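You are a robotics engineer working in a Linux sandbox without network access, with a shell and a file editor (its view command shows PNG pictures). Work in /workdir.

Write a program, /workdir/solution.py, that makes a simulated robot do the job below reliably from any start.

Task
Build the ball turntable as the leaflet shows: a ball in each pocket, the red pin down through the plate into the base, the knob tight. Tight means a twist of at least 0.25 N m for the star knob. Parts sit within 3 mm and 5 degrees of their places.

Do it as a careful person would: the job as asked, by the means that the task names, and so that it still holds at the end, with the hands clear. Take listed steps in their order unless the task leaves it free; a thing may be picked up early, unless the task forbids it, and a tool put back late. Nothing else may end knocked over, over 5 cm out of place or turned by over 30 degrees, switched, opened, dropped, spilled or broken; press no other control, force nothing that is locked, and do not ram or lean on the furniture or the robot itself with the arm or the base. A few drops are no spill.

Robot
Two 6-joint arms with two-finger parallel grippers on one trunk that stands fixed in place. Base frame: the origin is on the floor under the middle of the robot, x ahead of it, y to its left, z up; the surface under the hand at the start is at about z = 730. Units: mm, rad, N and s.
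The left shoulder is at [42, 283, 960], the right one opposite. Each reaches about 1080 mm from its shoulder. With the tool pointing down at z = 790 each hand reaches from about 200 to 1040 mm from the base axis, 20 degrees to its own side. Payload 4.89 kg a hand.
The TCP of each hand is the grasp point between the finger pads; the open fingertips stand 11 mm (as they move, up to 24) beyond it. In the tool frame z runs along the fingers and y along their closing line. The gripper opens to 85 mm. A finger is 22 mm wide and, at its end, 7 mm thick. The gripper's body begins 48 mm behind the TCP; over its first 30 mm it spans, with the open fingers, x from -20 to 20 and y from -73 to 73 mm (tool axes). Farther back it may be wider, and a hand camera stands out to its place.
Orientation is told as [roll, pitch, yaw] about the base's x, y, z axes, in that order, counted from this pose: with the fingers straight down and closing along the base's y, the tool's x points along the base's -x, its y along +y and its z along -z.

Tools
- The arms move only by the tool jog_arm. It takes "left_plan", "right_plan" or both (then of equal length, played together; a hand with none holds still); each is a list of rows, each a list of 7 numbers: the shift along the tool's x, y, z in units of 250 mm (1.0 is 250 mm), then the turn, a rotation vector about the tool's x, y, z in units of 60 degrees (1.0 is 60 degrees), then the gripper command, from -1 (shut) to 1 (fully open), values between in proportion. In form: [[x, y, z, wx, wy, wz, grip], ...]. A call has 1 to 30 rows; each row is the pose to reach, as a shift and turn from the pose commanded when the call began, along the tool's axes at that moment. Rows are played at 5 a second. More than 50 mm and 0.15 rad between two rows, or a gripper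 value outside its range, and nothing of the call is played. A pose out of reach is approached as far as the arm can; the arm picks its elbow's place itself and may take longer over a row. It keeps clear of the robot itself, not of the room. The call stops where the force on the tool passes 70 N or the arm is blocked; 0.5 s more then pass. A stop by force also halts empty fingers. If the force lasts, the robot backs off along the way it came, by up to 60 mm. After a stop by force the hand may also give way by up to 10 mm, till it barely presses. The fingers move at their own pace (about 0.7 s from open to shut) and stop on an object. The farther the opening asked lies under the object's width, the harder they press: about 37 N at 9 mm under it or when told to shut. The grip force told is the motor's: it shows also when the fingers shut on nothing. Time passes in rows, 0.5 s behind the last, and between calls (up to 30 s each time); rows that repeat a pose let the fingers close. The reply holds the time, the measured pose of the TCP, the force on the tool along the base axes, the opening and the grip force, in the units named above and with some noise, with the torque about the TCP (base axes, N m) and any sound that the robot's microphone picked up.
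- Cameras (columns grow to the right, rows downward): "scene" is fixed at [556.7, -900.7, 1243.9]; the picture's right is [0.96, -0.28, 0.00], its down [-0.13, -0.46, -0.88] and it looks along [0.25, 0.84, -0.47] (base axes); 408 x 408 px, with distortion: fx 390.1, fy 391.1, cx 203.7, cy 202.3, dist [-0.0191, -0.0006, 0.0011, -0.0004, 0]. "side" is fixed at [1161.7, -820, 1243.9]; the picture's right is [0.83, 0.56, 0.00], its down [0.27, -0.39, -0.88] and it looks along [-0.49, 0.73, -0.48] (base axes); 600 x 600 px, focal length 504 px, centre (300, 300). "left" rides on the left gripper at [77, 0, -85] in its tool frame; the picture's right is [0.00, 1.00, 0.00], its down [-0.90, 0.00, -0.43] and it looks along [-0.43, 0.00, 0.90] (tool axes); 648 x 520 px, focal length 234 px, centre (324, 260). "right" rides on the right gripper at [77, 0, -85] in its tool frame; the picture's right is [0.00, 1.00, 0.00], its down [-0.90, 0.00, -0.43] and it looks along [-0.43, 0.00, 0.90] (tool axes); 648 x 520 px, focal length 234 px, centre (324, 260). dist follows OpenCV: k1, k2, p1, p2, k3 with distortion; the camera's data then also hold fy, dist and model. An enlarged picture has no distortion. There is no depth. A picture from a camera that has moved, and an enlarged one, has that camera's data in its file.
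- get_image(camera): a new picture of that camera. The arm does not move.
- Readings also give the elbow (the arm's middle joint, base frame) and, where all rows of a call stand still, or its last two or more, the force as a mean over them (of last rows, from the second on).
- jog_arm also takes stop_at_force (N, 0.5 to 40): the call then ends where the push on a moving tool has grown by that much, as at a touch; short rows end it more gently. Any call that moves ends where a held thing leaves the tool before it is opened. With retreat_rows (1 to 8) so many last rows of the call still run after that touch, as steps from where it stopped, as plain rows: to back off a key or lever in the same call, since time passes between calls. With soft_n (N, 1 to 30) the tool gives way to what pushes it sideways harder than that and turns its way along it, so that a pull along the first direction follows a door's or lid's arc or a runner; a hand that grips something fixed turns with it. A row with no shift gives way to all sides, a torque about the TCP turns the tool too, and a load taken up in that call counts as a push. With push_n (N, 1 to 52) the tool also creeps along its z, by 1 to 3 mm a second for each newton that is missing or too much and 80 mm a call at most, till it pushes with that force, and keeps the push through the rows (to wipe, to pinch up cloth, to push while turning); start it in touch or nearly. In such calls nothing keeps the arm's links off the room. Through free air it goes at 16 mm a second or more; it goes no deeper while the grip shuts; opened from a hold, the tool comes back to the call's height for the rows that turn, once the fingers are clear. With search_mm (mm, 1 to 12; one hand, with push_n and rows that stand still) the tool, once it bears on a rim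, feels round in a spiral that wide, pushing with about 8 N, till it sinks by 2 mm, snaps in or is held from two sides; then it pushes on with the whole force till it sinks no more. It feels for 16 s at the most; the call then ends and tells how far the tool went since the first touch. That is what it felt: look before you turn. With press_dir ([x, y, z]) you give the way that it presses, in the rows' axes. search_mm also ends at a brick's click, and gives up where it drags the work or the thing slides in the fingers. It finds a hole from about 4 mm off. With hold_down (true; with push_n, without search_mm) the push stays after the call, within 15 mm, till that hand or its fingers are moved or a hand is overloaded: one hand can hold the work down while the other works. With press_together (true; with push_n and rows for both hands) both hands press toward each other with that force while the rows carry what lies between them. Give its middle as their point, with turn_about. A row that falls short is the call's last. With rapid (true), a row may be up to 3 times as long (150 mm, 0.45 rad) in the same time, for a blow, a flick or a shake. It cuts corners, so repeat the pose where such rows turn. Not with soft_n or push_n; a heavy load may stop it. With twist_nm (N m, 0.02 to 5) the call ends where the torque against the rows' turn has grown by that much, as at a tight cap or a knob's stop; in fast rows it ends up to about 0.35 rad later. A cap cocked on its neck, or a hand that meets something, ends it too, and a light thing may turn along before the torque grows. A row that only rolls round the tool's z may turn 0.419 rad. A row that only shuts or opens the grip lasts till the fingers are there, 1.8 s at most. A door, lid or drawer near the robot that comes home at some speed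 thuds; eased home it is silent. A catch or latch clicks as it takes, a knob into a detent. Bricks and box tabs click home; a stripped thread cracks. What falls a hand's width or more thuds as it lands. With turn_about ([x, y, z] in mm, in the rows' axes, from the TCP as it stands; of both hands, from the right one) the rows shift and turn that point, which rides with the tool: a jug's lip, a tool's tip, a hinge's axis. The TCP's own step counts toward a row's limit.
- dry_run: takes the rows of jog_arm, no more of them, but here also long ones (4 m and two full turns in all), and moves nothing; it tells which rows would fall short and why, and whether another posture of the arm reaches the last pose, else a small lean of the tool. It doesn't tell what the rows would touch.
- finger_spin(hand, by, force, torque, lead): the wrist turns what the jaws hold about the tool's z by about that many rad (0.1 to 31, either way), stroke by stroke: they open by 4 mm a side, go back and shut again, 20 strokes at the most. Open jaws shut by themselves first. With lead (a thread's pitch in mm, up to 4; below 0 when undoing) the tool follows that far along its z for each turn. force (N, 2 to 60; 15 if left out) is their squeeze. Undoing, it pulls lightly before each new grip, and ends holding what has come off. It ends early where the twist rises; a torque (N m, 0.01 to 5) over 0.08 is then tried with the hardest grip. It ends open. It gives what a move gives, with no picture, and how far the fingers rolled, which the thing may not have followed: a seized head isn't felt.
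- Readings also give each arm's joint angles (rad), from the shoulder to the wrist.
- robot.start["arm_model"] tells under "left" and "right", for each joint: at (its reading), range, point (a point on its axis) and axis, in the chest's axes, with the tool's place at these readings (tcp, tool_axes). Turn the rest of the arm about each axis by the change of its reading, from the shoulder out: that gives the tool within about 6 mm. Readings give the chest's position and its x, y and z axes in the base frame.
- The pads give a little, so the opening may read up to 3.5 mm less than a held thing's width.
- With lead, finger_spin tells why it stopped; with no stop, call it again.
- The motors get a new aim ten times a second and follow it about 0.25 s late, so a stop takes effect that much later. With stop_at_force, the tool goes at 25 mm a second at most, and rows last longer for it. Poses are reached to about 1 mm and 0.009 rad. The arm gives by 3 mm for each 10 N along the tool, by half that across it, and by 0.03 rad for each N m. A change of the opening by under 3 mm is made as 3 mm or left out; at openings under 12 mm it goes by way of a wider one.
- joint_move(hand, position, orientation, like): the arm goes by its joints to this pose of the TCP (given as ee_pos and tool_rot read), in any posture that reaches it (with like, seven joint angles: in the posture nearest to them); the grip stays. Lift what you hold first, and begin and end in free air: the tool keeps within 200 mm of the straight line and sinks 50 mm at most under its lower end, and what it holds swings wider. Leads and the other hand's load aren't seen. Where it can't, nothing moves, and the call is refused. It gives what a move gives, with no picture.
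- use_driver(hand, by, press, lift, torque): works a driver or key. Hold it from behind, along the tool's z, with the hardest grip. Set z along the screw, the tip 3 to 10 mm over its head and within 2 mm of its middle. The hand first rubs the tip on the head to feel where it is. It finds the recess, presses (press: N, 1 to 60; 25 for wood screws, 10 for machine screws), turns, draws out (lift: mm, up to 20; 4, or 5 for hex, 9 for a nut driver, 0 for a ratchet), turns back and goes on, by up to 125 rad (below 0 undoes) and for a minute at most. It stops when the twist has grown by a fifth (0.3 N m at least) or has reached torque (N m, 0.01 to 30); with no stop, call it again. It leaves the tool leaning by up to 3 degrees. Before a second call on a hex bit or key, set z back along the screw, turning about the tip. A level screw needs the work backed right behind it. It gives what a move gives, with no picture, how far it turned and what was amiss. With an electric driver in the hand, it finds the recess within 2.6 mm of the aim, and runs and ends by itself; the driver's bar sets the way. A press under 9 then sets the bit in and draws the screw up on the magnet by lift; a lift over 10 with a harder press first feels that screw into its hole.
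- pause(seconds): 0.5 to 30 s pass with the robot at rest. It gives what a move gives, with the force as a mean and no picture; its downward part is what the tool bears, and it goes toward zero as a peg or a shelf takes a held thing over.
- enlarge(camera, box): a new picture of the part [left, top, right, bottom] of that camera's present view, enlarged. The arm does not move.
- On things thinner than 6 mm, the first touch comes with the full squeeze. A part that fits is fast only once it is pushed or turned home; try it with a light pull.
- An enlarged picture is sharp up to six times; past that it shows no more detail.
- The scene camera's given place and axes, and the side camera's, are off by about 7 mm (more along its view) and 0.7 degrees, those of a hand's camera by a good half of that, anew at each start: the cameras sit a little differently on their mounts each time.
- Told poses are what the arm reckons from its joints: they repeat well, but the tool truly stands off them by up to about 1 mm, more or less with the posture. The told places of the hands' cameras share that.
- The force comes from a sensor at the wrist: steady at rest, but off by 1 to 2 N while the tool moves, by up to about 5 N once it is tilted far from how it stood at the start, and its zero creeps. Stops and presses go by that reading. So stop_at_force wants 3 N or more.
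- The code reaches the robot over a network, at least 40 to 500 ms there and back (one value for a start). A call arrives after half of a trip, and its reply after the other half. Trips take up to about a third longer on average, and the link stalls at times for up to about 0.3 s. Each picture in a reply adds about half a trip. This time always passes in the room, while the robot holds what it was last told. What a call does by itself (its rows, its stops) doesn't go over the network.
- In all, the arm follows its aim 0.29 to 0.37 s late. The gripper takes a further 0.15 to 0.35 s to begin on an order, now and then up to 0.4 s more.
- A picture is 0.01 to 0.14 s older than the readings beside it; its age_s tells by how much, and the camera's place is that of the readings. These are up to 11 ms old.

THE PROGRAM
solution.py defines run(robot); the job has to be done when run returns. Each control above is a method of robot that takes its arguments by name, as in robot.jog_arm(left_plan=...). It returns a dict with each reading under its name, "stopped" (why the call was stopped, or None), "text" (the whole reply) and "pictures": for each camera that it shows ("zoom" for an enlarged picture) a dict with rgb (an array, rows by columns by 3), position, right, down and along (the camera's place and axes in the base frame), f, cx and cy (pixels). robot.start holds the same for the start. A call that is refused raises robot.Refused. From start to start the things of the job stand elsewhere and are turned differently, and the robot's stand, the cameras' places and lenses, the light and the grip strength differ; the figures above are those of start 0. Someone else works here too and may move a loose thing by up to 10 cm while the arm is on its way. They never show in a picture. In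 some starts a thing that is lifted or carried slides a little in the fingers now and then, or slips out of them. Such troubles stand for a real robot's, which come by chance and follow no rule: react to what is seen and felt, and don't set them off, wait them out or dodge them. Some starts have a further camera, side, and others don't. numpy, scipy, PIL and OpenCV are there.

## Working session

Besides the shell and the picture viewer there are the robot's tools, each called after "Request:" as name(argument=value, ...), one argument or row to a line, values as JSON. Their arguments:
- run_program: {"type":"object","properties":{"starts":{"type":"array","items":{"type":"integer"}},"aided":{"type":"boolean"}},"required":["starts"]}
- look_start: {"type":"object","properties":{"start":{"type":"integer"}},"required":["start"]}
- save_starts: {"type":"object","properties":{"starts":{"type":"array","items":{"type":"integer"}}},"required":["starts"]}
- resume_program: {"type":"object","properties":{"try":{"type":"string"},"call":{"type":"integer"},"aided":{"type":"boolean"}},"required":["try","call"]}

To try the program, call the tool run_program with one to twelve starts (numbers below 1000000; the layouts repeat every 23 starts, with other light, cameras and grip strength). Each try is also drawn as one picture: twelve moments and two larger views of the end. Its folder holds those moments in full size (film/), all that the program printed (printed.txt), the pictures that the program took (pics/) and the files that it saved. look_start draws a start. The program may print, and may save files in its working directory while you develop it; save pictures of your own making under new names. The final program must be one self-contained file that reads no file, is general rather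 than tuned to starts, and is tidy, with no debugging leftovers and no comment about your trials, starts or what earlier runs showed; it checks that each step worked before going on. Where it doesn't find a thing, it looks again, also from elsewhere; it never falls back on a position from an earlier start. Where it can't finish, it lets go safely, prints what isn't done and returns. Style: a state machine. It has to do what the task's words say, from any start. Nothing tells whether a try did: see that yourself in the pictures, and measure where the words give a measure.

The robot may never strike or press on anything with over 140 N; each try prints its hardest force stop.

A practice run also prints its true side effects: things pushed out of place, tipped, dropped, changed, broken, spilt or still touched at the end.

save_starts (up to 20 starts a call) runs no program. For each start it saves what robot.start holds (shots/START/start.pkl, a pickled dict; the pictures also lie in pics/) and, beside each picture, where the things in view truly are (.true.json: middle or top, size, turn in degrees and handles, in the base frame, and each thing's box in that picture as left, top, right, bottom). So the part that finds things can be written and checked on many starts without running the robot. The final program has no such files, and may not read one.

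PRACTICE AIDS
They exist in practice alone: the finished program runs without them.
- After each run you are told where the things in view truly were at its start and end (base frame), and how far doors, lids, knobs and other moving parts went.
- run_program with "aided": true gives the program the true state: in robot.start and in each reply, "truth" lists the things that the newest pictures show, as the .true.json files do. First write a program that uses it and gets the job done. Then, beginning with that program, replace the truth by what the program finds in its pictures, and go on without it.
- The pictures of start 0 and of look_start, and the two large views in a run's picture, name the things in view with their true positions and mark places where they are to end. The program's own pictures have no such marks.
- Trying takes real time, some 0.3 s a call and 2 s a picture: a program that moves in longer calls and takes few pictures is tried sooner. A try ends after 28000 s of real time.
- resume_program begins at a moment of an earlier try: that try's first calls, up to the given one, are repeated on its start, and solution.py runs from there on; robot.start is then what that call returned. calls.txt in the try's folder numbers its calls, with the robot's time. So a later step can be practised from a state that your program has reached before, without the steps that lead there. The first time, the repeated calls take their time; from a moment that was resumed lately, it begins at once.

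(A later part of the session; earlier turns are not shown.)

```bash
cd /workdir && cat src/10_geometry.py src/20_hand.py src/30_parts.py
```

```text
"""Builds the ball turntable: cage, eight balls, plate, index pin, washer, star knob.

The program is a state machine (class Job). It sees with the two hand cameras, which it
first calibrates on the turntable's base. Lengths are in mm, angles in rad, forces in N.
"""
from dataclasses import dataclass, field, replace
from itertools import product

import cv2
import numpy as np
from scipy import ndimage
from scipy.spatial import KDTree
from scipy.spatial.transform import Rotation


class Setback(Exception):
    """A step did not work; the job looks again and goes on from what it sees."""


# ---------------------------------------------------------------------------- geometry

UP = np.array([0.0, 0.0, 1.0])
POINTING_DOWN = np.diag([-1.0, 1.0, -1.0])
DEG = np.pi / 180
TABLE = 730.0
TABLE_EDGE = 575.0      # the near one
CRUISE = 850.0          # TCP height at which the fingers pass over everything on the table


def length(vector):
    return np.linalg.norm(vector, axis=-1)


def unit(vector):
    return vector / np.maximum(length(vector), 1e-9)[..., None]


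def wrap(angle, period=2 * np.pi):
    return (angle + period / 2) % period - period / 2


def heading(angle):
    """The level unit vector(s) at this angle from the x axis."""
    return np.stack([np.cos(angle), np.sin(angle), np.zeros_like(angle)], axis=-1)


def bearing(vector):
    return np.arctan2(vector[..., 1], vector[..., 0])


def apart(a, b):
    """Distance as seen from above."""
    return length((a - b)[..., :2])


def at_height(point, z):
    return np.array([point[0], point[1], z])


def turn(rotation_vector):
    return cv2.Rodrigues(np.asarray(rotation_vector, float))[0]


def turn_vector(matrix):
    return Rotation.from_matrix(matrix).as_rotvec()


def swing(a, b):
    """Rotation vector of the shortest turn that takes direction a to direction b."""
    axis = np.cross(a, b)
    return unit(axis) * np.arctan2(length(axis), a @ b)


def tool_rotation(yaw, lean=0.0, towards=0.0):
    """Fingers down at this yaw, then leaned so that they point towards a bearing."""
    return turn(lean * heading(towards - np.pi / 2)) @ turn(yaw * UP) @ POINTING_DOWN


def circle(radius, z=0.0, count=48, centre=(0.0, 0.0)):
    angles = np.linspace(0, 2 * np.pi, count, endpoint=False)
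    return radius * heading(angles) + [centre[0], centre[1], z]


@dataclass
class Pose:
    pos: np.ndarray
    rot: np.ndarray = field(default_factory=lambda: np.eye(3))

    @property
    def axis(self):
        return self.rot[:, 2]

    @property
    def yaw(self):
        return bearing(self.rot[:, 0])

    def outer(self, points):
        return self.pos + points @ self.rot.T

    def inner(self, points):
        return (points - self.pos) @ self.rot

    def inverse(self):
        return Pose(-self.pos @ self.rot, self.rot.T)

    def shifted(self, shift):
        return Pose(self.pos + shift, self.rot)

    def raised_to(self, z):
        return Pose(at_height(self.pos, max(z, self.pos[2])), self.rot)

    def __matmul__(self, other):
        return Pose(self.outer(other.pos), self.rot @ other.rot)


def upright(point, yaw=0.0):
    return Pose(np.array(point, float), turn(yaw * UP))


# ---------------------------------------------------------------------------- arms

FULL_OPENING = 85.0
HALF_PAD = 11.0
CAMERA = np.array([77.0, 0.0, -85.0])
CAMERA_AXES = np.array([[0.0, 1.0, 0.0], [-0.9026, 0.0, -0.4305], [-0.4305, 0.0, 0.9026]]).T
ROW_SHIFT, ROW_TURN, ROWS_A_CALL = 45.0, 0.14, 20
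WRIST_ROLL = 2.9
SPARE_REACH = 8.0


def fingertip(opening):
    """How far the fingertips stand beyond the TCP; the linkage moves them on an arc."""
    return np.sqrt(57.5 ** 2 - (opening / 2 - 5.7) ** 2) - 33.0


def gripper_boxes(opening):
    """The hand as boxes in the tool frame: their low corners and their high corners."""
    pad, tip = opening / 2, fingertip(opening)
    finger = [[-HALF_PAD, pad, tip - 5, HALF_PAD, pad + 8, tip],
              [-HALF_PAD, pad, tip - 38, HALF_PAD, pad + 14, tip - 5],
              [-16, pad, tip - 46, 16, pad + 22, tip - 36],
              [-20, pad - 3, tip - 64, 20, min(pad + 42, 75), tip - 44]]
    mirrored = [[x0, -y1, z0, x1, -y0, z1] for x0, y0, z0, x1, y1, z1 in finger]
    body = [[-20, -75, -100, 20, 75, -40], [-42, -45, -290, 42, 45, -75],
            [60, -17, -122, 108, 17, -74]]
    boxes = np.array(finger + mirrored + body)
    return boxes[:, :3], boxes[:, 3:]


def box_corners(low, high):
    pick = np.indices((2, 2, 2)).reshape(3, -1).T.astype(bool)
    return np.where(pick, high[:, None], low[:, None])


class Hand:
    """One arm with its gripper, force sensor and camera."""

    def __init__(self, robot, name):
        self.robot, self.name = robot, name
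        self.mount_error = np.zeros(6)      # of the camera: shift in mm, turn in mrad
        self.frame_error = np.zeros(3)      # told position minus true position
        self.read(robot.start)
        self.aim, self.fixes = self.pose, 1
        self.opening = 0.0 if self.grip_force > 5 else min(self.width, FULL_OPENING)
        self.measure_links(robot.start)
        frame = robot.start["pictures"][name]
        self.frame_size, self.focal = np.array(frame["rgb"].shape[1::-1]), frame["f"]

    def measure_links(self, start):
        model = start["arm_model"][self.name]
        points, axes = np.array(model["point"]), np.array(model["axis"])
        across = axes[1]
        self.shoulder = points[0] + start["chest position"]
        self.arm_length = sum(length(np.cross(points[b] - points[a], across))
                              for a, b in ((1, 3), (3, 4)))
        self.side_step = (points[5] - points[0]) @ across
        self.wrist_link = abs((points[6] - points[5]) @ axes[5])
        self.tool_length = abs((model["tcp"] - points[5]) @ axes[6])

    def read(self, reply):
        told = Rotation.from_euler("xyz", reply[self.name + "_tool_rot"]).as_matrix()
        self.pose = Pose(np.array(reply[self.name + "_ee_pos"]) - self.frame_error,
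                         told @ POINTING_DOWN)
        self.force = np.array(reply[self.name + "_ft_force"])
        self.moment = np.array(reply[self.name + "_moment"])
        self.width = reply[self.name + "_width"]
        self.grip_force = reply[self.name + "_grip_force"]

    def set_errors(self, mount_error, frame_error):
        shift = self.frame_error - frame_error
        self.pose, self.aim = self.pose.shifted(shift), self.aim.shifted(shift)
        self.mount_error, self.frame_error = mount_error, frame_error

    def outward(self, point):
        """Bearing of the arm's plane when its wrist is over this point."""
        reach = point - self.shoulder
        return bearing(reach) - np.arcsin(self.side_step / max(length(reach[:2]), 150.0))

    def posture(self, pose):
        """The end of the forearm and the roll of the wrist for a pose of the tool."""
        wrist = pose.pos - self.tool_length * pose.axis
        across = heading(self.outward(wrist) + np.pi / 2)
        forward = unit(np.cross(pose.axis, across))
        roll = np.arctan2(-forward @ pose.rot[:, 1], -forward @ pose.rot[:, 0])
        return wrist - self.side_step * across - self.wrist_link * forward, roll

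    def spare_reach(self, pose):
        return self.arm_length - length(self.posture(pose)[0] - self.shoulder)

    def reaches(self, pose, spare=SPARE_REACH):
        return self.spare_reach(pose) >= spare and abs(self.posture(pose)[1]) <= WRIST_ROLL

    def margin_at(self, point):
        """The reach to spare with the fingers leaned far out towards this point."""
        outward = self.outward(point)
        return self.spare_reach(Pose(point, tool_rotation(outward, 45 * DEG, outward)))

    def within_reach(self, pose):
        """The pose, drawn in level towards the shoulder as far as the arm needs."""
        inward = -unit(at_height(pose.pos - self.shoulder, 0.0))
        for _ in range(4):
            pose = pose.shifted(inward * max(0.0, SPARE_REACH / 2 - self.spare_reach(pose)))
        return pose

    def lean_and_yaw(self, pose):
        """Orientation as a lean and a yaw, the yaw counted the way the wrist has to turn."""
        lean = swing(-UP, pose.axis)
        yaw = bearing(-(turn(-lean) @ pose.rot)[:, 0])
        joints = self.outward(pose.pos) + self.posture(pose)[1]
        return lean, joints + wrap(yaw - joints)

    def line(self, start, goal, step, turn_step=ROW_TURN):
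        """Poses along a straight line, one for each row."""
        (lean0, yaw0), (lean1, yaw1) = self.lean_and_yaw(start), self.lean_and_yaw(goal)
        angle = length(lean1 - lean0) + abs(yaw1 - yaw0)
        count = int(max(length(goal.pos - start.pos) / step, angle / turn_step)) + 1
        return [self.within_reach(Pose(
            start.pos + s * (goal.pos - start.pos),
            turn(lean0 + s * (lean1 - lean0)) @ tool_rotation(yaw0 + s * (yaw1 - yaw0))))
            for s in np.arange(1, count + 1) / count]

    def play(self, poses, **options):
        """Runs the poses as rows. Returns why the robot stopped early, or None."""
        grip = 2 * self.opening / FULL_OPENING - 1
        for first in range(0, len(poses), ROWS_A_CALL):
            part = poses[first:first + ROWS_A_CALL]
            steps = [self.aim.inverse() @ pose for pose in part]
            rows = [[*map(float, step.pos / 250), *map(float, turn_vector(step.rot) / (60 * DEG)),
                     grip] for step in steps]
            reply = self.robot.jog_arm(**{self.name + "_plan": rows}, **options)
            self.aim = part[-1]
            self.follow(reply, lost_track=bool(reply["stopped"]) or "push_n" in options)
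            if reply["stopped"]:
                return reply["stopped"]
        return None

    def follow(self, reply, lost_track):
        """Keeps `aim` at the pose that the robot was last commanded to.

        Rows count from that pose, and the readings only scatter round it, so they are averaged.
        """
        self.read(reply)
        shift = self.pose.pos - self.aim.pos
        twist = turn_vector(self.pose.rot @ self.aim.rot.T)
        if lost_track or length(shift) > 2.0 or length(twist) > 0.02:
            self.aim, self.fixes = self.pose, 0
        elif length(self.force) < 3.0:
            self.fixes = min(self.fixes + 1, 8)
            self.aim = Pose(self.aim.pos + shift / self.fixes,
                            turn(twist / self.fixes) @ self.aim.rot)

    def move(self, *goals, step=ROW_SHIFT, **options):
        """Goes through the goals in straight lines. Returns why it stopped early, or None."""
        poses = [self.aim]
        for goal in goals:
            poses += self.line(poses[-1], goal, step)
            poses.append(poses[-1])
        return self.play(poses[1:], **options)

    def travel(self, goal, height=CRUISE, step=ROW_SHIFT):
        """Goes up to a safe height, across, and down to the goal."""
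        stops = [self.within_reach(self.aim.raised_to(height))] if self.aim.pos[2] < height - 3 else []
        if goal.pos[2] < height - 3:
            stops.append(self.within_reach(goal.raised_to(height)))
        stopped = self.move(*stops, goal, step=step)
        if stopped:
            raise Setback(f"the {self.name} arm was stopped: {stopped}")

    def weigh(self):
        """The downward pull on the tool at rest."""
        self.play([self.aim] * 3)
        return -self.force[2]

    def feel_in(self):
        """From where the load bears on a rim, feels for the hole and presses it in."""
        down = [float(value) for value in -UP @ self.aim.rot]
        self.play([self.aim] * 3, push_n=8.0, search_mm=3.0, press_dir=down)

    def set_opening(self, opening):
        self.opening = opening
        self.play([self.aim] * 4)

    def rise(self, height=CRUISE):
        """Straight up, gently at first."""
        if self.aim.pos[2] < height - 3:
            self.move(self.within_reach(self.aim.raised_to(min(height, self.aim.pos[2] + 10))), step=10.0)
            self.move(self.within_reach(self.aim.raised_to(height)))

    def park(self):
        side = np.sign(self.shoulder[1])
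        place = Pose(self.shoulder + [460.0, side * 20.0, 50.0], tool_rotation(0.0))
        if length(self.aim.pos - place.pos) > 10:
            self.travel(place)

    def viewpoint(self, target, distance, roll=0.0, lean=0.0, aside=0.0):
        """A reachable pose from which the camera sees the target clear of the fingers."""
        sight = unit(np.array([-np.tan(22 * DEG), np.tan(aside), 1.0]))
        outward = self.outward(target)
        for lean in np.arange(lean, 50 * DEG, 3 * DEG):
            rot = tool_rotation(outward + roll, lean, outward)
            pose = Pose(target - rot @ (CAMERA + distance * sight), rot).raised_to(CRUISE)
            if self.reaches(pose):
                break
        return self.within_reach(pose)

    def look(self, box):
        """A picture of this part [left, top, right, bottom] of the camera's view."""
        reply = self.robot.enlarge(camera=self.name, box=[int(edge) for edge in box])
        return View(self, reply["pictures"]["zoom"])

    def inspect(self, points, margin, distance=200.0, roll=0.0, lean=0.0, aside=0.0):
        """Goes to a viewpoint and takes a picture of these points."""
        self.travel(self.viewpoint(np.atleast_2d(points).mean(axis=0), distance, roll, lean, aside))
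        return self.look_at(points, margin)

    def look_at(self, points, margin):
        """A picture enlarged round these points."""
        size = self.frame_size
        seen = (self.pose @ Pose(CAMERA, CAMERA_AXES)).inner(np.atleast_2d(points))
        depth = np.maximum(seen[:, 2:], 30.0)
        pixels = size / 2 + self.focal * seen[:, :2] / depth
        border = self.focal * margin / depth * length(seen)[:, None] / depth
        low, high = (pixels - border).min(axis=0), (pixels + border).max(axis=0)
        half = size / 2 * np.clip(np.max((high - low) / size), 1 / 6, 0.9)
        centre = np.clip((low + high) / 2, half, size - half)
        return self.look([*(centre - half), *(centre + half)])


# ---------------------------------------------------------------------------- parts
# A part's frame has its origin in the middle of its foot and z up its axis.

BASE_TOP = 20.0
SPINDLE_TOP = 76.0
BALL_RADIUS = 9.5
POCKETS = circle(41.0, count=8)
INDEX_HOLE = np.array([65.2, 0.0, 0.0])
CAGE_DISC, PLATE_DISC, PLATE_HUB = 6.0, 8.0, 24.0
WASHER_THICKNESS = 4.0
PIN_SHAFT, PIN_LENGTH = 36.6, 58.6
PLATE_SEAT = BASE_TOP + 2 * BALL_RADIUS
PIN_SEAT = PLATE_SEAT + PLATE_DISC - PIN_SHAFT
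WASHER_SEAT = PLATE_SEAT + PLATE_HUB
KNOB_SEAT = WASHER_SEAT + WASHER_THICKNESS

# The red marks beside the index holes, as radii and heights.
BASE_MARK = [(radius, BASE_TOP) for radius in (72.4, 73.1, 73.8)]
SIDE_MARK = [(75.0, z) for z in (6.0, 10.0, 14.0)]
PLATE_MARK = [(radius, PLATE_DISC) for radius in (72.4, 73.1, 73.8)]

# Weights on red, green and blue: what the inside of an outline has more of than the outside.
BRIGHT = np.array([1.0, 1.0, 1.0]) / 3
RED = np.array([1.0, -0.5, -0.5])
GREEN = np.array([-0.5, 1.0, -0.5])
YELLOW = np.array([0.5, 0.5, -1.0])
STEEL = np.array([-0.5, 0.0, 1.5])
STEEL_ON_GREEN = np.array([1.0, 0.0, 0.0])


@dataclass
class Outline:
    """A closed line on a part along which a picture shows an edge."""
    points: np.ndarray
    contrast: np.ndarray = None     # None: lighter or darker
    shown: np.ndarray = True


def facing(points, eye):
    """Where the wall of a round part faces the eye."""
    return np.sum(unit(points * [1, 1, 0]) * unit(eye - points), axis=1) > 0.2


def disc(radius, bottom, top, contrast, eye, count=72):
    foot = circle(radius, bottom, count)
    return [Outline(circle(radius, top, count), contrast), Outline(foot, contrast, facing(foot, eye))]


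def silhouette(points, eye, count=60):
    """The line round a convex body, given by points on it, as the eye sees it."""
    rays = (points - eye) @ turn(swing(UP, unit(points.mean(axis=0) - eye)))
    flat = (1000 * rays[:, :2] / rays[:, 2:]).astype(np.float32)
    hull = cv2.convexHull(flat, returnPoints=False)[:, 0]
    hull = np.append(hull, hull[0])
    along = np.append(0, np.cumsum(length(np.diff(flat[hull], axis=0))))
    stations = np.linspace(0, along[-1], count, endpoint=False)
    return np.stack([np.interp(stations, along, points[hull, k]) for k in range(3)], axis=1)


def base_rim(eye):
    rim = circle(75.0, BASE_TOP, 72)
    return Outline(rim, GREEN, ~facing(rim, eye))


def base_outlines(eye):
    return [Outline(circle(48.15, BASE_TOP, 90), STEEL_ON_GREEN),
            Outline(circle(33.95, BASE_TOP, 72), -STEEL_ON_GREEN), base_rim(eye)]


def cage_outlines(eye):
    pockets = [Outline(circle(9.53, CAGE_DISC, 14, pocket), -YELLOW - BRIGHT / 3) for pocket in POCKETS]
    return disc(56.0, 0.0, CAGE_DISC, YELLOW + BRIGHT / 3, eye) + pockets


def plate_outlines(eye):
    return disc(74.9, 0.3, PLATE_DISC - 0.3, BRIGHT, eye) + [Outline(circle(19.85, PLATE_HUB - 1.2, 24))]


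def ball_outlines(eye):
    centre = BALL_RADIUS * UP
    ring = circle(BALL_RADIUS, 0.0, 72) @ turn(swing(UP, unit(centre - eye))).T
    return [Outline(centre + ring, BRIGHT)]


def pin_outlines(eye):
    top = circle(7.0, PIN_LENGTH, 30)
    head = silhouette(np.vstack([circle(8.45, PIN_SHAFT), circle(8.45, PIN_LENGTH - 2.2), top]), eye)
    shaft = silhouette(np.vstack([circle(5.0, 2.1), circle(5.0, PIN_SHAFT)]), eye, 40)
    return [Outline(head, RED), Outline(top, BRIGHT, facing(top, eye)),
            Outline(shaft, shown=shaft[:, 2] < 26)]


def washer_outlines(eye):
    foot, bore = circle(17.95, 0.5, 60), circle(8.3, 0.5, 36)
    far_side = facing(bore, -eye)
    return [Outline(circle(17.75, 3.75, 60)), Outline(foot, YELLOW, facing(foot, eye)),
            Outline(circle(8.55, 3.75, 36), shown=~far_side), Outline(bore, shown=far_side)]


def star(z):
    angles = np.linspace(0, 2 * np.pi, 72, endpoint=False)
    return (22.08 + 1.71 * np.cos(6 * angles))[:, None] * heading(angles) + z * UP


def knob_outlines(eye):
    steepness = (eye[2] - 19) / max(length(eye[:2]), 1.0)
    near, far = (star(24.5), star(13.7)) if steepness > 0 else (star(13.7), star(24.5))
    boss = circle(11.8, 0.5, 40)
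    from_below, past_star = steepness < -0.3, steepness < 0.65
    lines = [Outline(near, shown=(abs(steepness) > 0.3) | facing(near, eye)),
             Outline(far, None if past_star else -BRIGHT, facing(far, eye)),
             Outline(boss, shown=from_below | (past_star & facing(boss, eye))),
             Outline(circle(5.2, 0.6, 24), -BRIGHT, from_below)]
    if abs(steepness) < 0.65:
        grip = silhouette(np.vstack([near, far]), eye, 90)
        neck = silhouette(np.vstack([boss, boss + 13 * UP]), eye)
        lines += [Outline(grip, shown=np.abs(grip[:, 2] - 19) < 4.5),
                  Outline(neck, shown=(1.5 < neck[:, 2]) & (neck[:, 2] < 12 - 20 * max(steepness, 0)))]
    return lines


@dataclass(frozen=True, eq=False)
class Part:
    """What is known of a part beforehand."""
    name: str
    outlines: callable
    profile: tuple              # cylinders that it is made of: radius, bottom, top
    cue: Outline                # a level rim that gives it away from afar
    period: float = 0.0         # of its outlines round the axis; 0 if they are round
    foot: float = 0.0           # over the table, where it waits
    rests: tuple = (0, 12, 24, 36)      # tilts in degrees that it may lie at after a fall
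    width: float = 0.0          # between the fingers
    grip_height: float = 0.0
    grip_depths: tuple = ()     # of the fingertips beyond that point: the least and the best
    grip_floor: float = 0.0     # the fingers stay above this height

    @property
    def radius(self):
        return max(radius for radius, _, _ in self.profile)

    @property
    def height(self):
        return max(top for _, _, top in self.profile)

    @property
    def cue_height(self):
        return self.cue.points[0, 2]


BASE = Part("base", base_outlines, ((75, 0, BASE_TOP), (8, BASE_TOP, 67), (5, 67, SPINDLE_TOP)),
            Outline(circle(75, BASE_TOP, 240), GREEN))
SPINDLE = replace(BASE, name="spindle", profile=BASE.profile[1:])
CAGE = Part("cage", cage_outlines, ((56, 0, CAGE_DISC), (15, CAGE_DISC, 18)),
            Outline(circle(56, 5, 180), YELLOW), period=45 * DEG,
            width=30, grip_height=13, grip_depths=(3, 6), grip_floor=8)
PLATE = Part("plate", plate_outlines, ((75, 0, PLATE_DISC), (20, PLATE_DISC, PLATE_HUB)),
             Outline(circle(75, 6, 240), BRIGHT),
             width=40, grip_height=17, grip_depths=(3.5, 7), grip_floor=10)
BALL = Part("ball", ball_outlines, ((BALL_RADIUS, 0, 2 * BALL_RADIUS),),
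            Outline(circle(7.5, BALL_RADIUS), STEEL),
            width=19, grip_height=BALL_RADIUS, grip_depths=(3.2, 6.5), grip_floor=2)
PIN = Part("pin", pin_outlines, ((5, 0, PIN_SHAFT), (8.5, PIN_SHAFT, PIN_LENGTH)),
           Outline(circle(10, 47), RED), rests=(0, 70, 85),
           width=17, grip_height=51, grip_depths=(2, 11), grip_floor=38)
WASHER = Part("washer", washer_outlines, ((18, 0, WASHER_THICKNESS),),
              Outline(circle(18, 3.8)), foot=16,
              width=36, grip_height=2, grip_depths=(-0.4, 6), grip_floor=-4.5)
KNOB = Part("knob", knob_outlines, ((12, 0, 13), (24, 13, 25), (12, 25, 27)),
            Outline(star(24.5)), period=60 * DEG, rests=(0, 53, 90, 180),
            width=43.5, grip_height=19, grip_depths=(2, 9), grip_floor=6)


@dataclass(eq=False)
class Thing:
    """A part where it was seen."""
    part: Part
    pose: Pose
    support: float = 1.0    # share of its outlines that the pictures bore out

    @property
    def middle(self):
        return self.pose.outer(self.part.height / 2 * UP)

    @property
    def grip_point(self):
        return self.pose.outer(self.part.grip_height * UP)

    @property
    def cue_point(self):
        return self.pose.outer(self.part.cue_height * UP)

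    @property
    def rims(self):
        return self.pose.outer(np.vstack([circle(radius, z, 16)
                                          for radius, *ends in self.part.profile for z in ends]))

    @property
    def bottom(self):
        """The height of its lowest point."""
        return self.rims[:, 2].min()

    @property
    def fallen(self):
        """Whether it lies otherwise than such a part waits."""
        return self.pose.axis[2] < 0.9999 or abs(self.pose.pos[2] - TABLE - self.part.foot) > 0.1

    def settled(self):
        """The thing exactly level, and on the table or its stand, if it is nearly so."""
        if self.pose.axis[2] < np.cos(4 * DEG):
            return self
        foot = self.middle - self.part.height / 2 * UP
        for level in (TABLE, TABLE + self.part.foot):
            if abs(foot[2] - level) < 2:
                foot[2] = level
        return replace(self, pose=upright(foot, self.pose.yaw))
```

```bash
cd /workdir && cat src/60_plan.py
```

```text
# ---------------------------------------------------------------------------- planning grips

YAWS = np.arange(0, 360, 10) * DEG
LEANS = np.arange(0, 46, 5) * DEG
MOST_LEAN = 50.5 * DEG
NUDGE = 55.0


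def clearance(pose, openings, obstacles):
    """The gap between the hand, at any of these openings, and the obstacle points.

    It is below zero where they overlap.
    """
    local = pose.inner(obstacles)
    gaps = [30.0]
    for opening in openings:
        for low, high in zip(*gripper_boxes(opening)):
            beyond = np.maximum(low - local, local - high)
            gap = length(np.maximum(beyond, 0)) + np.minimum(beyond.max(axis=1), 0)
            gaps.append(gap.min(initial=30.0))
    return min(gaps)


def lowest(pose, opening):
    return pose.outer(box_corners(*gripper_boxes(opening)))[..., 2].min()


def open_for(part):
    """The opening with which the fingers come down round a part."""
    return part.width + (12.0 if part is BALL else 18.0)


def let_go_of(part):
    return part.width + (4.5 if part is BALL else 10.0)


def cheapest(options, extra_cost):
    """The best of (cost, option) pairs, where a costly check may add to each cost; or None."""
    best, best_cost = None, np.inf
    for cost, option in sorted(options, key=lambda pair: pair[0]):
        if cost >= best_cost:
            break
        cost += extra_cost(option)
        if cost < best_cost:
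            best, best_cost = option, cost
    return best


def effort(hand, pose):
    """A cost that prefers fingers straight down, the wrist mid-range and the elbow bent."""
    lean = np.arccos(min(1.0, -pose.axis[2])) / DEG
    return (lean / 5 + max(0.0, lean - 40) ** 2 / 50 + 0.5 * hand.posture(pose)[1] ** 2
            + max(0.0, 25 - hand.spare_reach(pose)) / 10)


def workable(hand, pose):
    return (-pose.axis[2] > np.cos(MOST_LEAN) and hand.reaches(pose)
            and hand.reaches(pose.raised_to(CRUISE), SPARE_REACH / 2))


def grip_rotations(hand, thing):
    """Turns of the tool in which the fingers close across the thing's axis, and about level."""
    outward = hand.outward(thing.grip_point)
    if thing.part is BALL:
        return [tool_rotation(yaw, lean, outward) for yaw in outward + YAWS for lean in LEANS]
    yaws = np.arange(15, 360, 30) * DEG if thing.part is KNOB else outward - thing.pose.yaw + YAWS
    rotations = [thing.pose.rot @ tool_rotation(yaw, lean, yaw)
                 for yaw in yaws for lean in np.arange(-180, 180, 5) * DEG]
    return [rot for rot in rotations if -rot[2, 2] > np.cos(MOST_LEAN) and abs(rot[2, 1]) < 0.3]


def depth_over(normal, height, rot, sideways, opening):
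    """How far the fingertips can pass a point that is `height` over a floor with this normal."""
    slope_x, slope_y, slope_z = normal @ rot
    room = height - HALF_PAD * abs(slope_x) - sideways * slope_x - (opening / 2 + 8) * abs(slope_y)
    return room / -slope_z if slope_z < 0 else np.inf


def grip_poses(hand, thing):
    """Poses of the tool that would hold the thing, each with a cost.

    The camera must not see the pin end on, or the head hides the shaft.
    """
    part, point = thing.part, thing.grip_point
    least, best = part.grip_depths
    floors = [(thing.pose.axis, part.grip_height - part.grip_floor)]
    if thing.fallen:
        floors.append((UP, point[2] - thing.bottom - 1.0))
    offsets = [0, -4, 4, -7.5, 7.5] if thing.fallen or part in (BALL, WASHER) else [0]
    for rot, sideways in product(grip_rotations(hand, thing), offsets):
        depth = min(best, *(depth_over(*floor, rot, sideways, open_for(part)) for floor in floors))
        pose = Pose(point - rot @ [sideways, 0.0, fingertip(part.width) - depth], rot)
        end_on = part is PIN and unit(pose.outer(CAMERA) - point) @ thing.pose.axis > np.cos(22 * DEG)
        if depth >= least and not end_on and workable(hand, pose):
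            yield effort(hand, pose) + sideways ** 2 / 8 + best - depth, pose


def can_stand(held):
    """Whether a part that is held like this can be stood upright."""
    return -held.axis[2] > np.cos(MOST_LEAN)


def release_poses(hand, part, held, foot):
    """Poses of the tool that stand the held part at `foot`, each with a cost.

    A part that can't be stood upright is laid on its side.
    """
    outward, rest, cost = hand.outward(foot), Pose(np.zeros(3)), 0.0
    if part is BALL:
        centre = held.outer(BALL_RADIUS * UP)
        rotations = [tool_rotation(yaw, lean, outward) for yaw in outward + YAWS for lean in LEANS[:6]]
        poses = [Pose(foot + BALL_RADIUS * UP - rot @ centre, rot) for rot in rotations]
    else:
        if not can_stand(held):
            side = np.cross(held.axis, [0.0, -np.sign(held.axis[0]), 0.0]) @ held.rot
            rest, cost = Pose((part.width / 2 + 4) * UP, turn(swing(side - 0.12 * UP, UP))), 50.0
        poses = [upright(foot, yaw) @ rest @ held.inverse() for yaw in np.arange(0, 360, 5) * DEG]
    return [(cost + effort(hand, pose), pose) for pose in poses if workable(hand, pose)]


def plan_grip(hands, thing, obstacles, destination, most_slant):
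    """A hand and a pose to take the thing with, such that it can go to the destination.

    The fingers slant against the thing's axis by `most_slant` at the most.
    """
    part = thing.part
    obstacles = obstacles[apart(obstacles, thing.grip_point) < 140]
    onward = {}

    def extra_cost(option):
        hand, pose = option
        held = pose.inverse() @ thing.pose
        key = (hand.name, 0 if part is BALL else tuple(held.axis.round(2)))
        if key not in onward:
            releases = release_poses(hand, part, held, destination)
            onward[key] = min((cost for cost, _ in releases), default=np.inf)
        if onward[key] == np.inf or lowest(pose, open_for(part)) < TABLE + 1.5:
            return np.inf
        gap = clearance(pose, (open_for(part), part.width), obstacles)
        way_down = (clearance(pose.shifted(z * UP), [open_for(part)], obstacles) for z in (12, 24, 36))
        if gap < 0.5 or min(way_down) < 0.5:
            return np.inf
        return onward[key] + max(0.0, 7 - gap) ** 2 / 2

    return cheapest([(cost, (hand, pose)) for hand in hands for cost, pose in grip_poses(hand, thing)
                     if -pose.axis @ thing.pose.axis >= np.cos(most_slant)], extra_cost)


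def plan_nudge(hands, thing, obstacles):
    """A hand, and poses between which its shut fingers push the thing into the open; or None."""
    body, nearest, options = surface(thing), KDTree(obstacles), []
    obstacles = obstacles[apart(obstacles, thing.middle) < 200]
    for angle in YAWS:
        way = heading(angle)
        room = [nearest.query(body + share * NUDGE * way)[0].min() for share in (0.25, 0.5, 1.0)]
        rear = body[body @ way < np.min(body @ way) + 3].mean(axis=0)
        for hand, side, lean in product(hands, (-1, 1), np.radians([0, -20, 20])):
            rot = turn(lean * way) @ tool_rotation(angle + side * np.pi / 2)
            tips = at_height(rear - 14 * way, TABLE + 2 + HALF_PAD * abs(np.sin(lean)))
            start = Pose(tips - fingertip(0.0) * rot[:, 2], rot)
            end = start.shifted(NUDGE * way)
            if min(room) > 2 and workable(hand, start) and workable(hand, end):
                cost = effort(hand, start) - min(room[-1], 30) + 4 * way[0]
                options.append((cost, (hand, start, end)))

    def extra_cost(option):
        hand, start, end = option
        gap = min(clearance(pose, [0.0], obstacles) for pose in [start] + hand.line(start, end, 10))
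        return 0.0 if gap > 1.5 else np.inf

    return cheapest(options, extra_cost)


def plan_release(hand, part, held, feet, obstacles, preference=lambda pose: 0.0):
    """The index of one of the places `feet`, and the pose in which to let the part go there.

    Where the fingers have no room at the very bottom, it is let go from just above.
    """
    drops = np.arange(0.0, 12.5, 1.5) if part in (BALL, WASHER) else [0.0]
    options = [(cost + preference(pose) + 1.5 * drop, (index, pose.shifted(drop * UP)))
               for index, foot in enumerate(feet) for cost, pose in release_poses(hand, part, held, foot)
               for drop in drops]
    obstacles = obstacles[apart(obstacles, np.mean(feet, axis=0)) < 180]

    def extra_cost(option):
        pose = option[1]
        near = obstacles[obstacles[:, 2] > lowest(pose, part.width) - 3]
        gap = clearance(pose, (let_go_of(part), part.width), near)
        if gap < 0.7 or lowest(pose, part.width) < TABLE - 3:
            return np.inf
        return 2 * max(0.0, 2.5 - gap)

    return cheapest(options, extra_cost)
```

```bash
cd /workdir && cat src/65_bench.py; sed -n 1,260p src/70_job.py
```

```text
# ---------------------------------------------------------------------------- what is where

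FLAT = np.array([5.0, 5.0, 0.0, 0.0, 0.0, 0.0])
SEATS = {CAGE: BASE_TOP, BALL: BASE_TOP, PLATE: PLATE_SEAT, PIN: PIN_SEAT, WASHER: WASHER_SEAT,
         KNOB: KNOB_SEAT}


class Bench:
    """The turntable as far as it is built, and what else is on the table."""

    def __init__(self):
        self.base = None
        self.fitted = {}            # part: thing, for all but the balls
        self.filled = set()         # numbers of the pockets with a ball
        self.loose = []             # things that wait on the table
        self.doubted = []           # things that could not be taken where they seemed to be
        self.clutter = np.zeros((0, 3))

    def missing(self, part):
        """How many of this part are yet to be fitted."""
        return len(POCKETS) - len(self.filled) if part is BALL else int(part not in self.fitted)

    def waiting(self, part):
        return [thing for thing in self.loose if thing.part is part]

    def on_spindle(self, height):
        return self.base.pose.pos + height * UP

    def seat(self, part):
        """Where the foot of a part is to be."""
        return self.base.pose.outer(SEATS[part] * UP + (INDEX_HOLE if part is PIN else 0.0))

    def pocket(self, number):
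        return at_height(self.fitted[CAGE].pose.outer(POCKETS[number]), TABLE + BASE_TOP)

    def rims(self):
        """Points round the turntable, to frame a picture."""
        return self.base.pose.outer(np.vstack([circle(75.0, z, 12) for z in (0.0, PLATE_SEAT + PLATE_DISC)]))

    def things(self):
        balls = [Thing(BALL, upright(self.pocket(number))) for number in self.filled]
        return [self.base, *self.fitted.values(), *balls, *self.loose]

    def obstacles(self, but=None, discount=0.0):
        """Points to keep clear of. The clutter seems higher than it is; `discount` lowers it."""
        surfaces = [surface(thing) for thing in self.things() if thing is not but]
        return np.vstack([self.clutter - discount * UP] + surfaces)

    def free_spot(self, part):
        """A bare place on the table, on the robot's side of the turntable."""
        obstacles, base = self.obstacles(), self.base.pose.pos
        spots = [base + distance * heading(angle) for distance in (140, 170, 200, 230)
                 for angle in np.radians(np.arange(80, 281, 10))]
        spots = [spot for spot in spots if spot[0] > TABLE_EDGE + part.radius + 30]
        return max(spots, key=lambda spot: min(apart(obstacles, spot).min(), part.radius + 45)
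                   - 0.05 * apart(spot, base - [150, 0, 0]))

    def in_doubt(self, thing):
        return any(doubt.part is thing.part and apart(doubt.middle, thing.middle) < 6
                   for doubt in self.doubted)

    def lacks(self, part):
        """Whether fewer of this part are known to wait than are yet to be fitted."""
        return sum(not self.in_doubt(thing) for thing in self.waiting(part)) < self.missing(part)

    def see_table(self, views):
        """Finds the parts that wait on the table."""
        self.loose = []
        for part in (CAGE, PLATE, PIN, WASHER, KNOB, BALL):
            count = self.missing(part)
            found = find(part, views, self.things(), count) if count else []
            self.loose += [thing for thing in found if not self.in_doubt(thing)][:count]

    def see_clutter(self, views):
        """Finds what else is in the way. What a thing rests on hides the room round it."""
        points = clutter(views, self.things())
        for thing in self.loose:
            if thing.bottom > TABLE + 5:
                points = points[(apart(points, thing.grip_point) > 39) | (points[:, 2] < TABLE + 5)]
        self.clutter = points

    def outlines(self, eye):
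        """The outlines of what is built so far that are centred on the spindle."""
        if PLATE in self.fitted:
            top, lines = PLATE_SEAT, plate_outlines(eye - PLATE_SEAT * UP)[:2]
        elif CAGE in self.fitted:
            top, lines = BASE_TOP, cage_outlines(eye - BASE_TOP * UP)[:2]
        else:
            return base_outlines(eye)
        lines = [Outline(line.points + top * UP, line.contrast, line.shown) for line in lines]
        return lines if PLATE in self.fitted else lines + [base_rim(eye)]

    def see_turntable(self, views, guess=None):
        """Brings the place of the turntable up to date."""
        guess = self.base.pose if guess is None else Pose(guess, self.base.pose.rot)
        seen = locate(BASE, views, guess, 12.0, FLAT, self.outlines)
        if seen.support < 0.35:
            raise Setback("the turntable is not where it was")
        shift = seen.pose.pos - self.base.pose.pos
        for thing in (self.base, *self.fitted.values()):
            thing.pose = thing.pose.shifted(shift)

    def see_hole(self, views, thing):
        """Brings up to date how the base or the plate is turned."""
        pose = red_mark(views, thing.pose, BASE_MARK if thing is self.base else PLATE_MARK)
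        if pose is None:
            raise Setback(f"the hole in the {thing.part.name} is not in sight")
        thing.pose = pose

    def see_side_mark(self, views):
        """The same for the base under the plate, if the mark on its side shows."""
        self.base.pose = red_mark(views, self.base.pose, SIDE_MARK) or self.base.pose

    def cage_outlines(self, eye):
        """The cage's outlines, with those of the balls where they hide their pockets."""
        top, foot, *pockets = cage_outlines(eye)
        for number in self.filled:
            ball, = ball_outlines(eye - POCKETS[number])
            pockets[number] = Outline(POCKETS[number] + ball.points[::4], -YELLOW)
        return [top, foot, *pockets]

    def see_cage(self, views):
        """Brings up to date how the cage is turned."""
        seen = locate(CAGE, views, self.fitted[CAGE].pose, 3.0, outlines=self.cage_outlines)
        if seen.support < 0.35:
            raise Setback("the cage is not where it was")
        self.fitted[CAGE] = seen

    def see_pockets(self, views):
        """Brings up to date which pockets have a ball. Returns the numbers of those in sight."""
        self.see_cage(views)
        for view in views:
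            view.hide(Thing(SPINDLE, self.base.pose))
        in_sight = set()
        for number in range(len(POCKETS)):
            verdicts = np.array([emptiness(view, self.pocket(number)) for view in views])
            if np.isfinite(verdicts).any():
                in_sight.add(number)
                (self.filled.add if np.nanmean(verdicts) < 0.65 else self.filled.discard)(number)
        return in_sight

    def see_seated(self, part, views):
        """Whether the part is on its seat; if so, it counts as fitted."""
        seen = locate(part, views, upright(self.seat(part)), 4.0, ANY_WAY)
        if seen.support < 0.42 or length((seen.pose.pos - self.seat(part)) / [2.5, 2.5, 2.0]) > 1:
            return False
        self.fitted[part] = Thing(part, upright(self.seat(part), seen.pose.yaw))
        return True


# ---------------------------------------------------------------------------- the job

# Where each camera stands for the survey: ahead, to its own side, height, and the tool's lean.
SURVEY = [(645, 300, 1110, 10), (645, 60, 1110, 10), (800, 60, 1030, 16), (800, 300, 1030, 16)]
# Views of the base for the calibration: distance, then the wrist's roll, lean and aside in degrees.
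CALIBRATION = [(195, -90, 0, 0), (280, -20, 0, 35), (210, 0, 35, 0), (240, 20, 0, -35), (195, 90, 0, 0)]
# Views of a place where a part may have fallen: the wrist's roll and lean in degrees.
CLOSE_UPS = [(-70, 0), (0, 25), (70, 0)]
IN_HAND = np.array([3.0, 0.3, 3.0, 0.004, 0.06, 0.1])
THREAD_PITCH = 1.5
TIGHTENING_TORQUE = 0.6     # N m; the twist peaks higher than what stays, and 0.25 must stay
SETBACKS_A_STEP = 9


@dataclass
class Load:
    """A part in the fingers."""
    hand: Hand
    part: Part
    held: Pose          # in the tool's frame
    errand: callable = None     # the state that deals with it
    tries: int = 0

    @property
    def thing(self):
        return Thing(self.part, self.hand.pose @ self.held)

    @property
    def gripped(self):
        return self.part.width - 5 < self.hand.width < self.part.width + 4.5

    def check(self):
        if not self.gripped:
            raise Setback(f"the fingers don't hold the {self.part.name}")

    def carry_height(self, pose):
        """The height at which the tool, turned as in this pose, takes the part over the spindle."""
        overhang = pose.pos[2] - Thing(self.part, pose @ self.held).bottom
        return max(CRUISE, TABLE + SPINDLE_TOP + 10 + overhang)

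    def lift(self):
        self.hand.rise(self.carry_height(self.hand.aim))

    def see(self):
        """Brings up to date how the part sits in the fingers, for it may have slid."""
        self.check()
        hand, part = self.hand, self.part
        view = hand.look_at(self.thing.pose.outer(np.outer([0, part.height], UP)), part.radius + 14)
        pad = self.held.outer(part.grip_height * UP)

        def seen(x, z, tilt):
            slide = Pose(pad + [x, 0, z], turn([0, tilt * DEG, 0])) @ Pose(-pad)
            guess = hand.pose @ slide @ self.held
            return fit(part.outlines, [view], guess, IN_HAND, 4.0, hand.pose.rot, part.grip_height)

        def merit(result):
            return result[1] - 0.006 * length(Thing(part, result[0]).middle - self.thing.middle)

        pose, support = seen(0, 0, 0)
        if support < 0.65:
            slides = product((0, -6, 6), (0, -6, 6), (0, -8, 8, -16, 16, -24, 24))
            pose, support = max((seen(*slide) for slide in slides), key=merit)
        if support > 0.45:
            self.held = hand.pose.inverse() @ pose

    def standing_at(self, foot):
        """The tool's pose, turned as little as may be, in which the part stands at `foot`."""
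        rot = turn(swing((self.hand.aim @ self.held).axis, UP)) @ self.hand.aim.rot
        return Pose(foot - rot @ self.held.pos, rot)

    def look_past(self, target, margin):
        view = self.hand.look_at(target, margin)
        view.hide(self.thing)
        return view


class Job:
    """The state machine. Each state is a method that returns the next state."""

    def __init__(self, robot):
        self.robot = robot
        self.hands = [Hand(robot, "left"), Hand(robot, "right")]
        self.bench = Bench()
        self.load = None
        self.busy = self.hands[0]   # the hand that was used last
        self.overview = []          # the views of the last survey
        self.surveys = 0
        self.hunches = []           # where a part was moved to since the last search
        self.setbacks = 0           # since the last step that worked
        self.done = set()           # the states without a part that have had their turn

    def run(self):
        state = self.survey
        while state and self.setbacks < SETBACKS_A_STEP:
            try:
                state = state()
            except (Setback, self.robot.Refused) as trouble:
                print(f"{state.__name__}: {trouble}")
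                self.setbacks += 1
                state = self.recover
        if state:
            self.give_up()

    def plan(self):
        """The leaflet's steps in their order: parts to fit, and states."""
        return [CAGE, BALL, self.count_balls, PLATE, self.line_up_holes, PIN, WASHER, KNOB,
                self.tighten, self.straighten_pin]

    def to_do(self):
        return [step for step in self.plan()
                if (self.bench.missing(step) if isinstance(step, Part) else step not in self.done)]

    def part_due(self):
        """The part that is to be fitted now, if that is the next step."""
        return next((step for step in self.to_do()[:1] if isinstance(step, Part)), None)

    def next_step(self):
        if self.part_due():
            return self.take
        return next(iter(self.to_do()), self.finish)

    def worked(self, state=None):
        self.setbacks = 0
        self.done.add(state)
        return self.next_step

    def fitter(self, part):
        return {CAGE: self.fit_disc, BALL: self.fit_ball, PLATE: self.fit_disc, PIN: self.fit_pin,
                WASHER: self.fit_washer, KNOB: self.start_knob}[part]

    def use(self, hand):
        """Gets the other arm out of the way."""
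        for other in self.hands:
            if other is not hand:
                other.park()
        self.busy = hand
        return hand

    def main_hand(self):
        """The hand that works on the spindle with its fingers straight down."""
        pose = Pose(self.bench.on_spindle(100.0), POINTING_DOWN)
        return max(self.hands, key=lambda hand: hand.spare_reach(pose))

    def nearer_hand(self, place):
        return max(self.hands, key=lambda hand: hand.margin_at(place))

    # -- looking round

    def survey(self):
        bench, views = self.bench, []
        shift = 45.0 * heading(2.4 * self.surveys) * (self.surveys > 0)
        self.surveys += 1
        for hand in self.hands:
            self.use(hand).set_opening(FULL_OPENING)
            for ahead, aside, height, lean in SURVEY:
                rot = tool_rotation(0.0, lean * DEG)
                camera = shift + [ahead, np.sign(hand.shoulder[1]) * aside - 50.0, height]
                hand.travel(hand.within_reach(Pose(camera - rot @ CAMERA, rot)))
                views.append(hand.look([104, 0, 544, 353]))
        scores = rim_scores(PLATE, views, PLATE_SEAT) if PLATE in bench.fitted else rim_scores(BASE, views, 0.0)
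        place = MAP[np.unravel_index(scores.argmax(), scores.shape)]
        if bench.base is None:
            if scores.max() < 0.1:
                raise Setback("no base in sight")
            bench.base = Thing(BASE, self.calibrate_cameras(upright(place)))
            for view in views:
                view.correct(view.hand.mount_error, view.hand.frame_error)
        else:
            bench.see_turntable(views, place)
        if CAGE in bench.fitted and PLATE not in bench.fitted:
            bench.see_pockets(self.pocket_views(self.main_hand()))
        bench.see_table(views)
        self.overview = views
        return self.search

    def search(self):
        """If the part that is due doesn't wait on the table, looks where it may have fallen."""
        bench, part = self.bench, self.part_due()
        if part and bench.lacks(part):
            places = self.hunches + suspects(part, self.overview, bench.things())
            in_reach = [place for place in places if self.nearer_hand(place).margin_at(place) > 0]
            for place in in_reach[:9]:
                thing = self.look_for(part, place)
                if thing.support > 0.42 and all(apart(thing.middle, other.middle) > part.radius
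                                                for other in bench.waiting(part)):
                    bench.loose.append(thing)
                if not bench.lacks(part):
                    break
        self.hunches = []
        bench.see_clutter(self.overview)
        return self.next_step

    def look_for(self, part, place):
        """The best match for a fallen part in close views of a place."""
        hand = self.use(self.nearer_hand(place))
        views = [hand.inspect(place, part.radius + 25, 200.0, *np.radians(angles))
                 for angles in CLOSE_UPS]
        floor = floor_map(self.bench.things())
        found = [locate_fallen(part, views, place, floor)]
        if found[0].support > 0.3:
            found.append(locate_fallen(part, views, found[0].cue_point, floor))
        return max(found, key=lambda thing: thing.support).settled()

    def pocket_views(self, hand):
        """Two slanting views of the cage; between them they show every pocket."""
        self.use(hand)
        return [hand.inspect(self.bench.rims(), 5.0, 210.0, roll, 18 * DEG) for roll in (-0.8, 0.8)]

    def turntable_views(self, hand):
        """One view from the side and one from above, with the base's place brought up to date."""
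        hand.opening = FULL_OPENING
        views = [hand.inspect(self.bench.rims(), 8.0, 220.0, lean=lean) for lean in (33 * DEG, 0.0)]
        self.bench.see_turntable(views)
        self.bench.see_side_mark(views[:1])
        return views

    def calibrate_cameras(self, base):
        """Finds how the hand cameras sit, and brings both arms to one frame, that of the base."""
        common = None
        for hand in reversed(self.hands):
            self.use(hand)
            views = [hand.inspect(base.outer(BASE_TOP * UP), 90.0, distance, *np.radians(angles))
                     for distance, *angles in CALIBRATION]
            result = calibrate(hand, views, base)
            if result is None:
                raise Setback("the views of the base don't agree")
            mount_error, seen = result
            common = at_height(seen.pos, TABLE) if common is None else common
            hand.set_errors(mount_error, hand.frame_error + seen.pos - common)
        return upright(common)

    # -- taking and putting down

    def take(self):
        """Takes the part that is due; one that can't go straight to its seat is moved first."""
        bench, part = self.bench, self.part_due()
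        things = sorted(bench.waiting(part), key=lambda thing: (
            bench.in_doubt(thing), not thing.fallen, -thing.pose.pos[1]))
        if not things:
            raise Setback(f"no {part.name} in sight")
        if things[0].fallen and bench.in_doubt(things[0]) and self.setbacks % 2:
            return self.nudge
        hands = [self.main_hand()] if part is KNOB else self.hands
        slant = {KNOB: 0.5 * DEG, BALL: np.pi}.get(part, MOST_LEAN)
        routes = [(self.fitter(part), hands, bench.seat(part), slant),
                  (self.set_down, self.hands, bench.free_spot(part), np.pi)]
        for discount, (errand, hands, goal, slant), thing in product((0, 8, 20), routes, things):
            plan = plan_grip(hands, thing, bench.obstacles(thing, discount), goal, slant)
            if plan:
                self.pick_up(thing, *plan, errand)
                return errand
        return self.nudge

    def nudge(self):
        """Pushes a part that lies too close to something for the fingers out into the open."""
        bench, part = self.bench, self.part_due()
        for thing in bench.waiting(part):
            on_table = thing.support > 0.55 and thing.bottom < TABLE + 2
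            plan = on_table and plan_nudge(self.hands, thing, bench.obstacles(but=thing))
            if plan:
```

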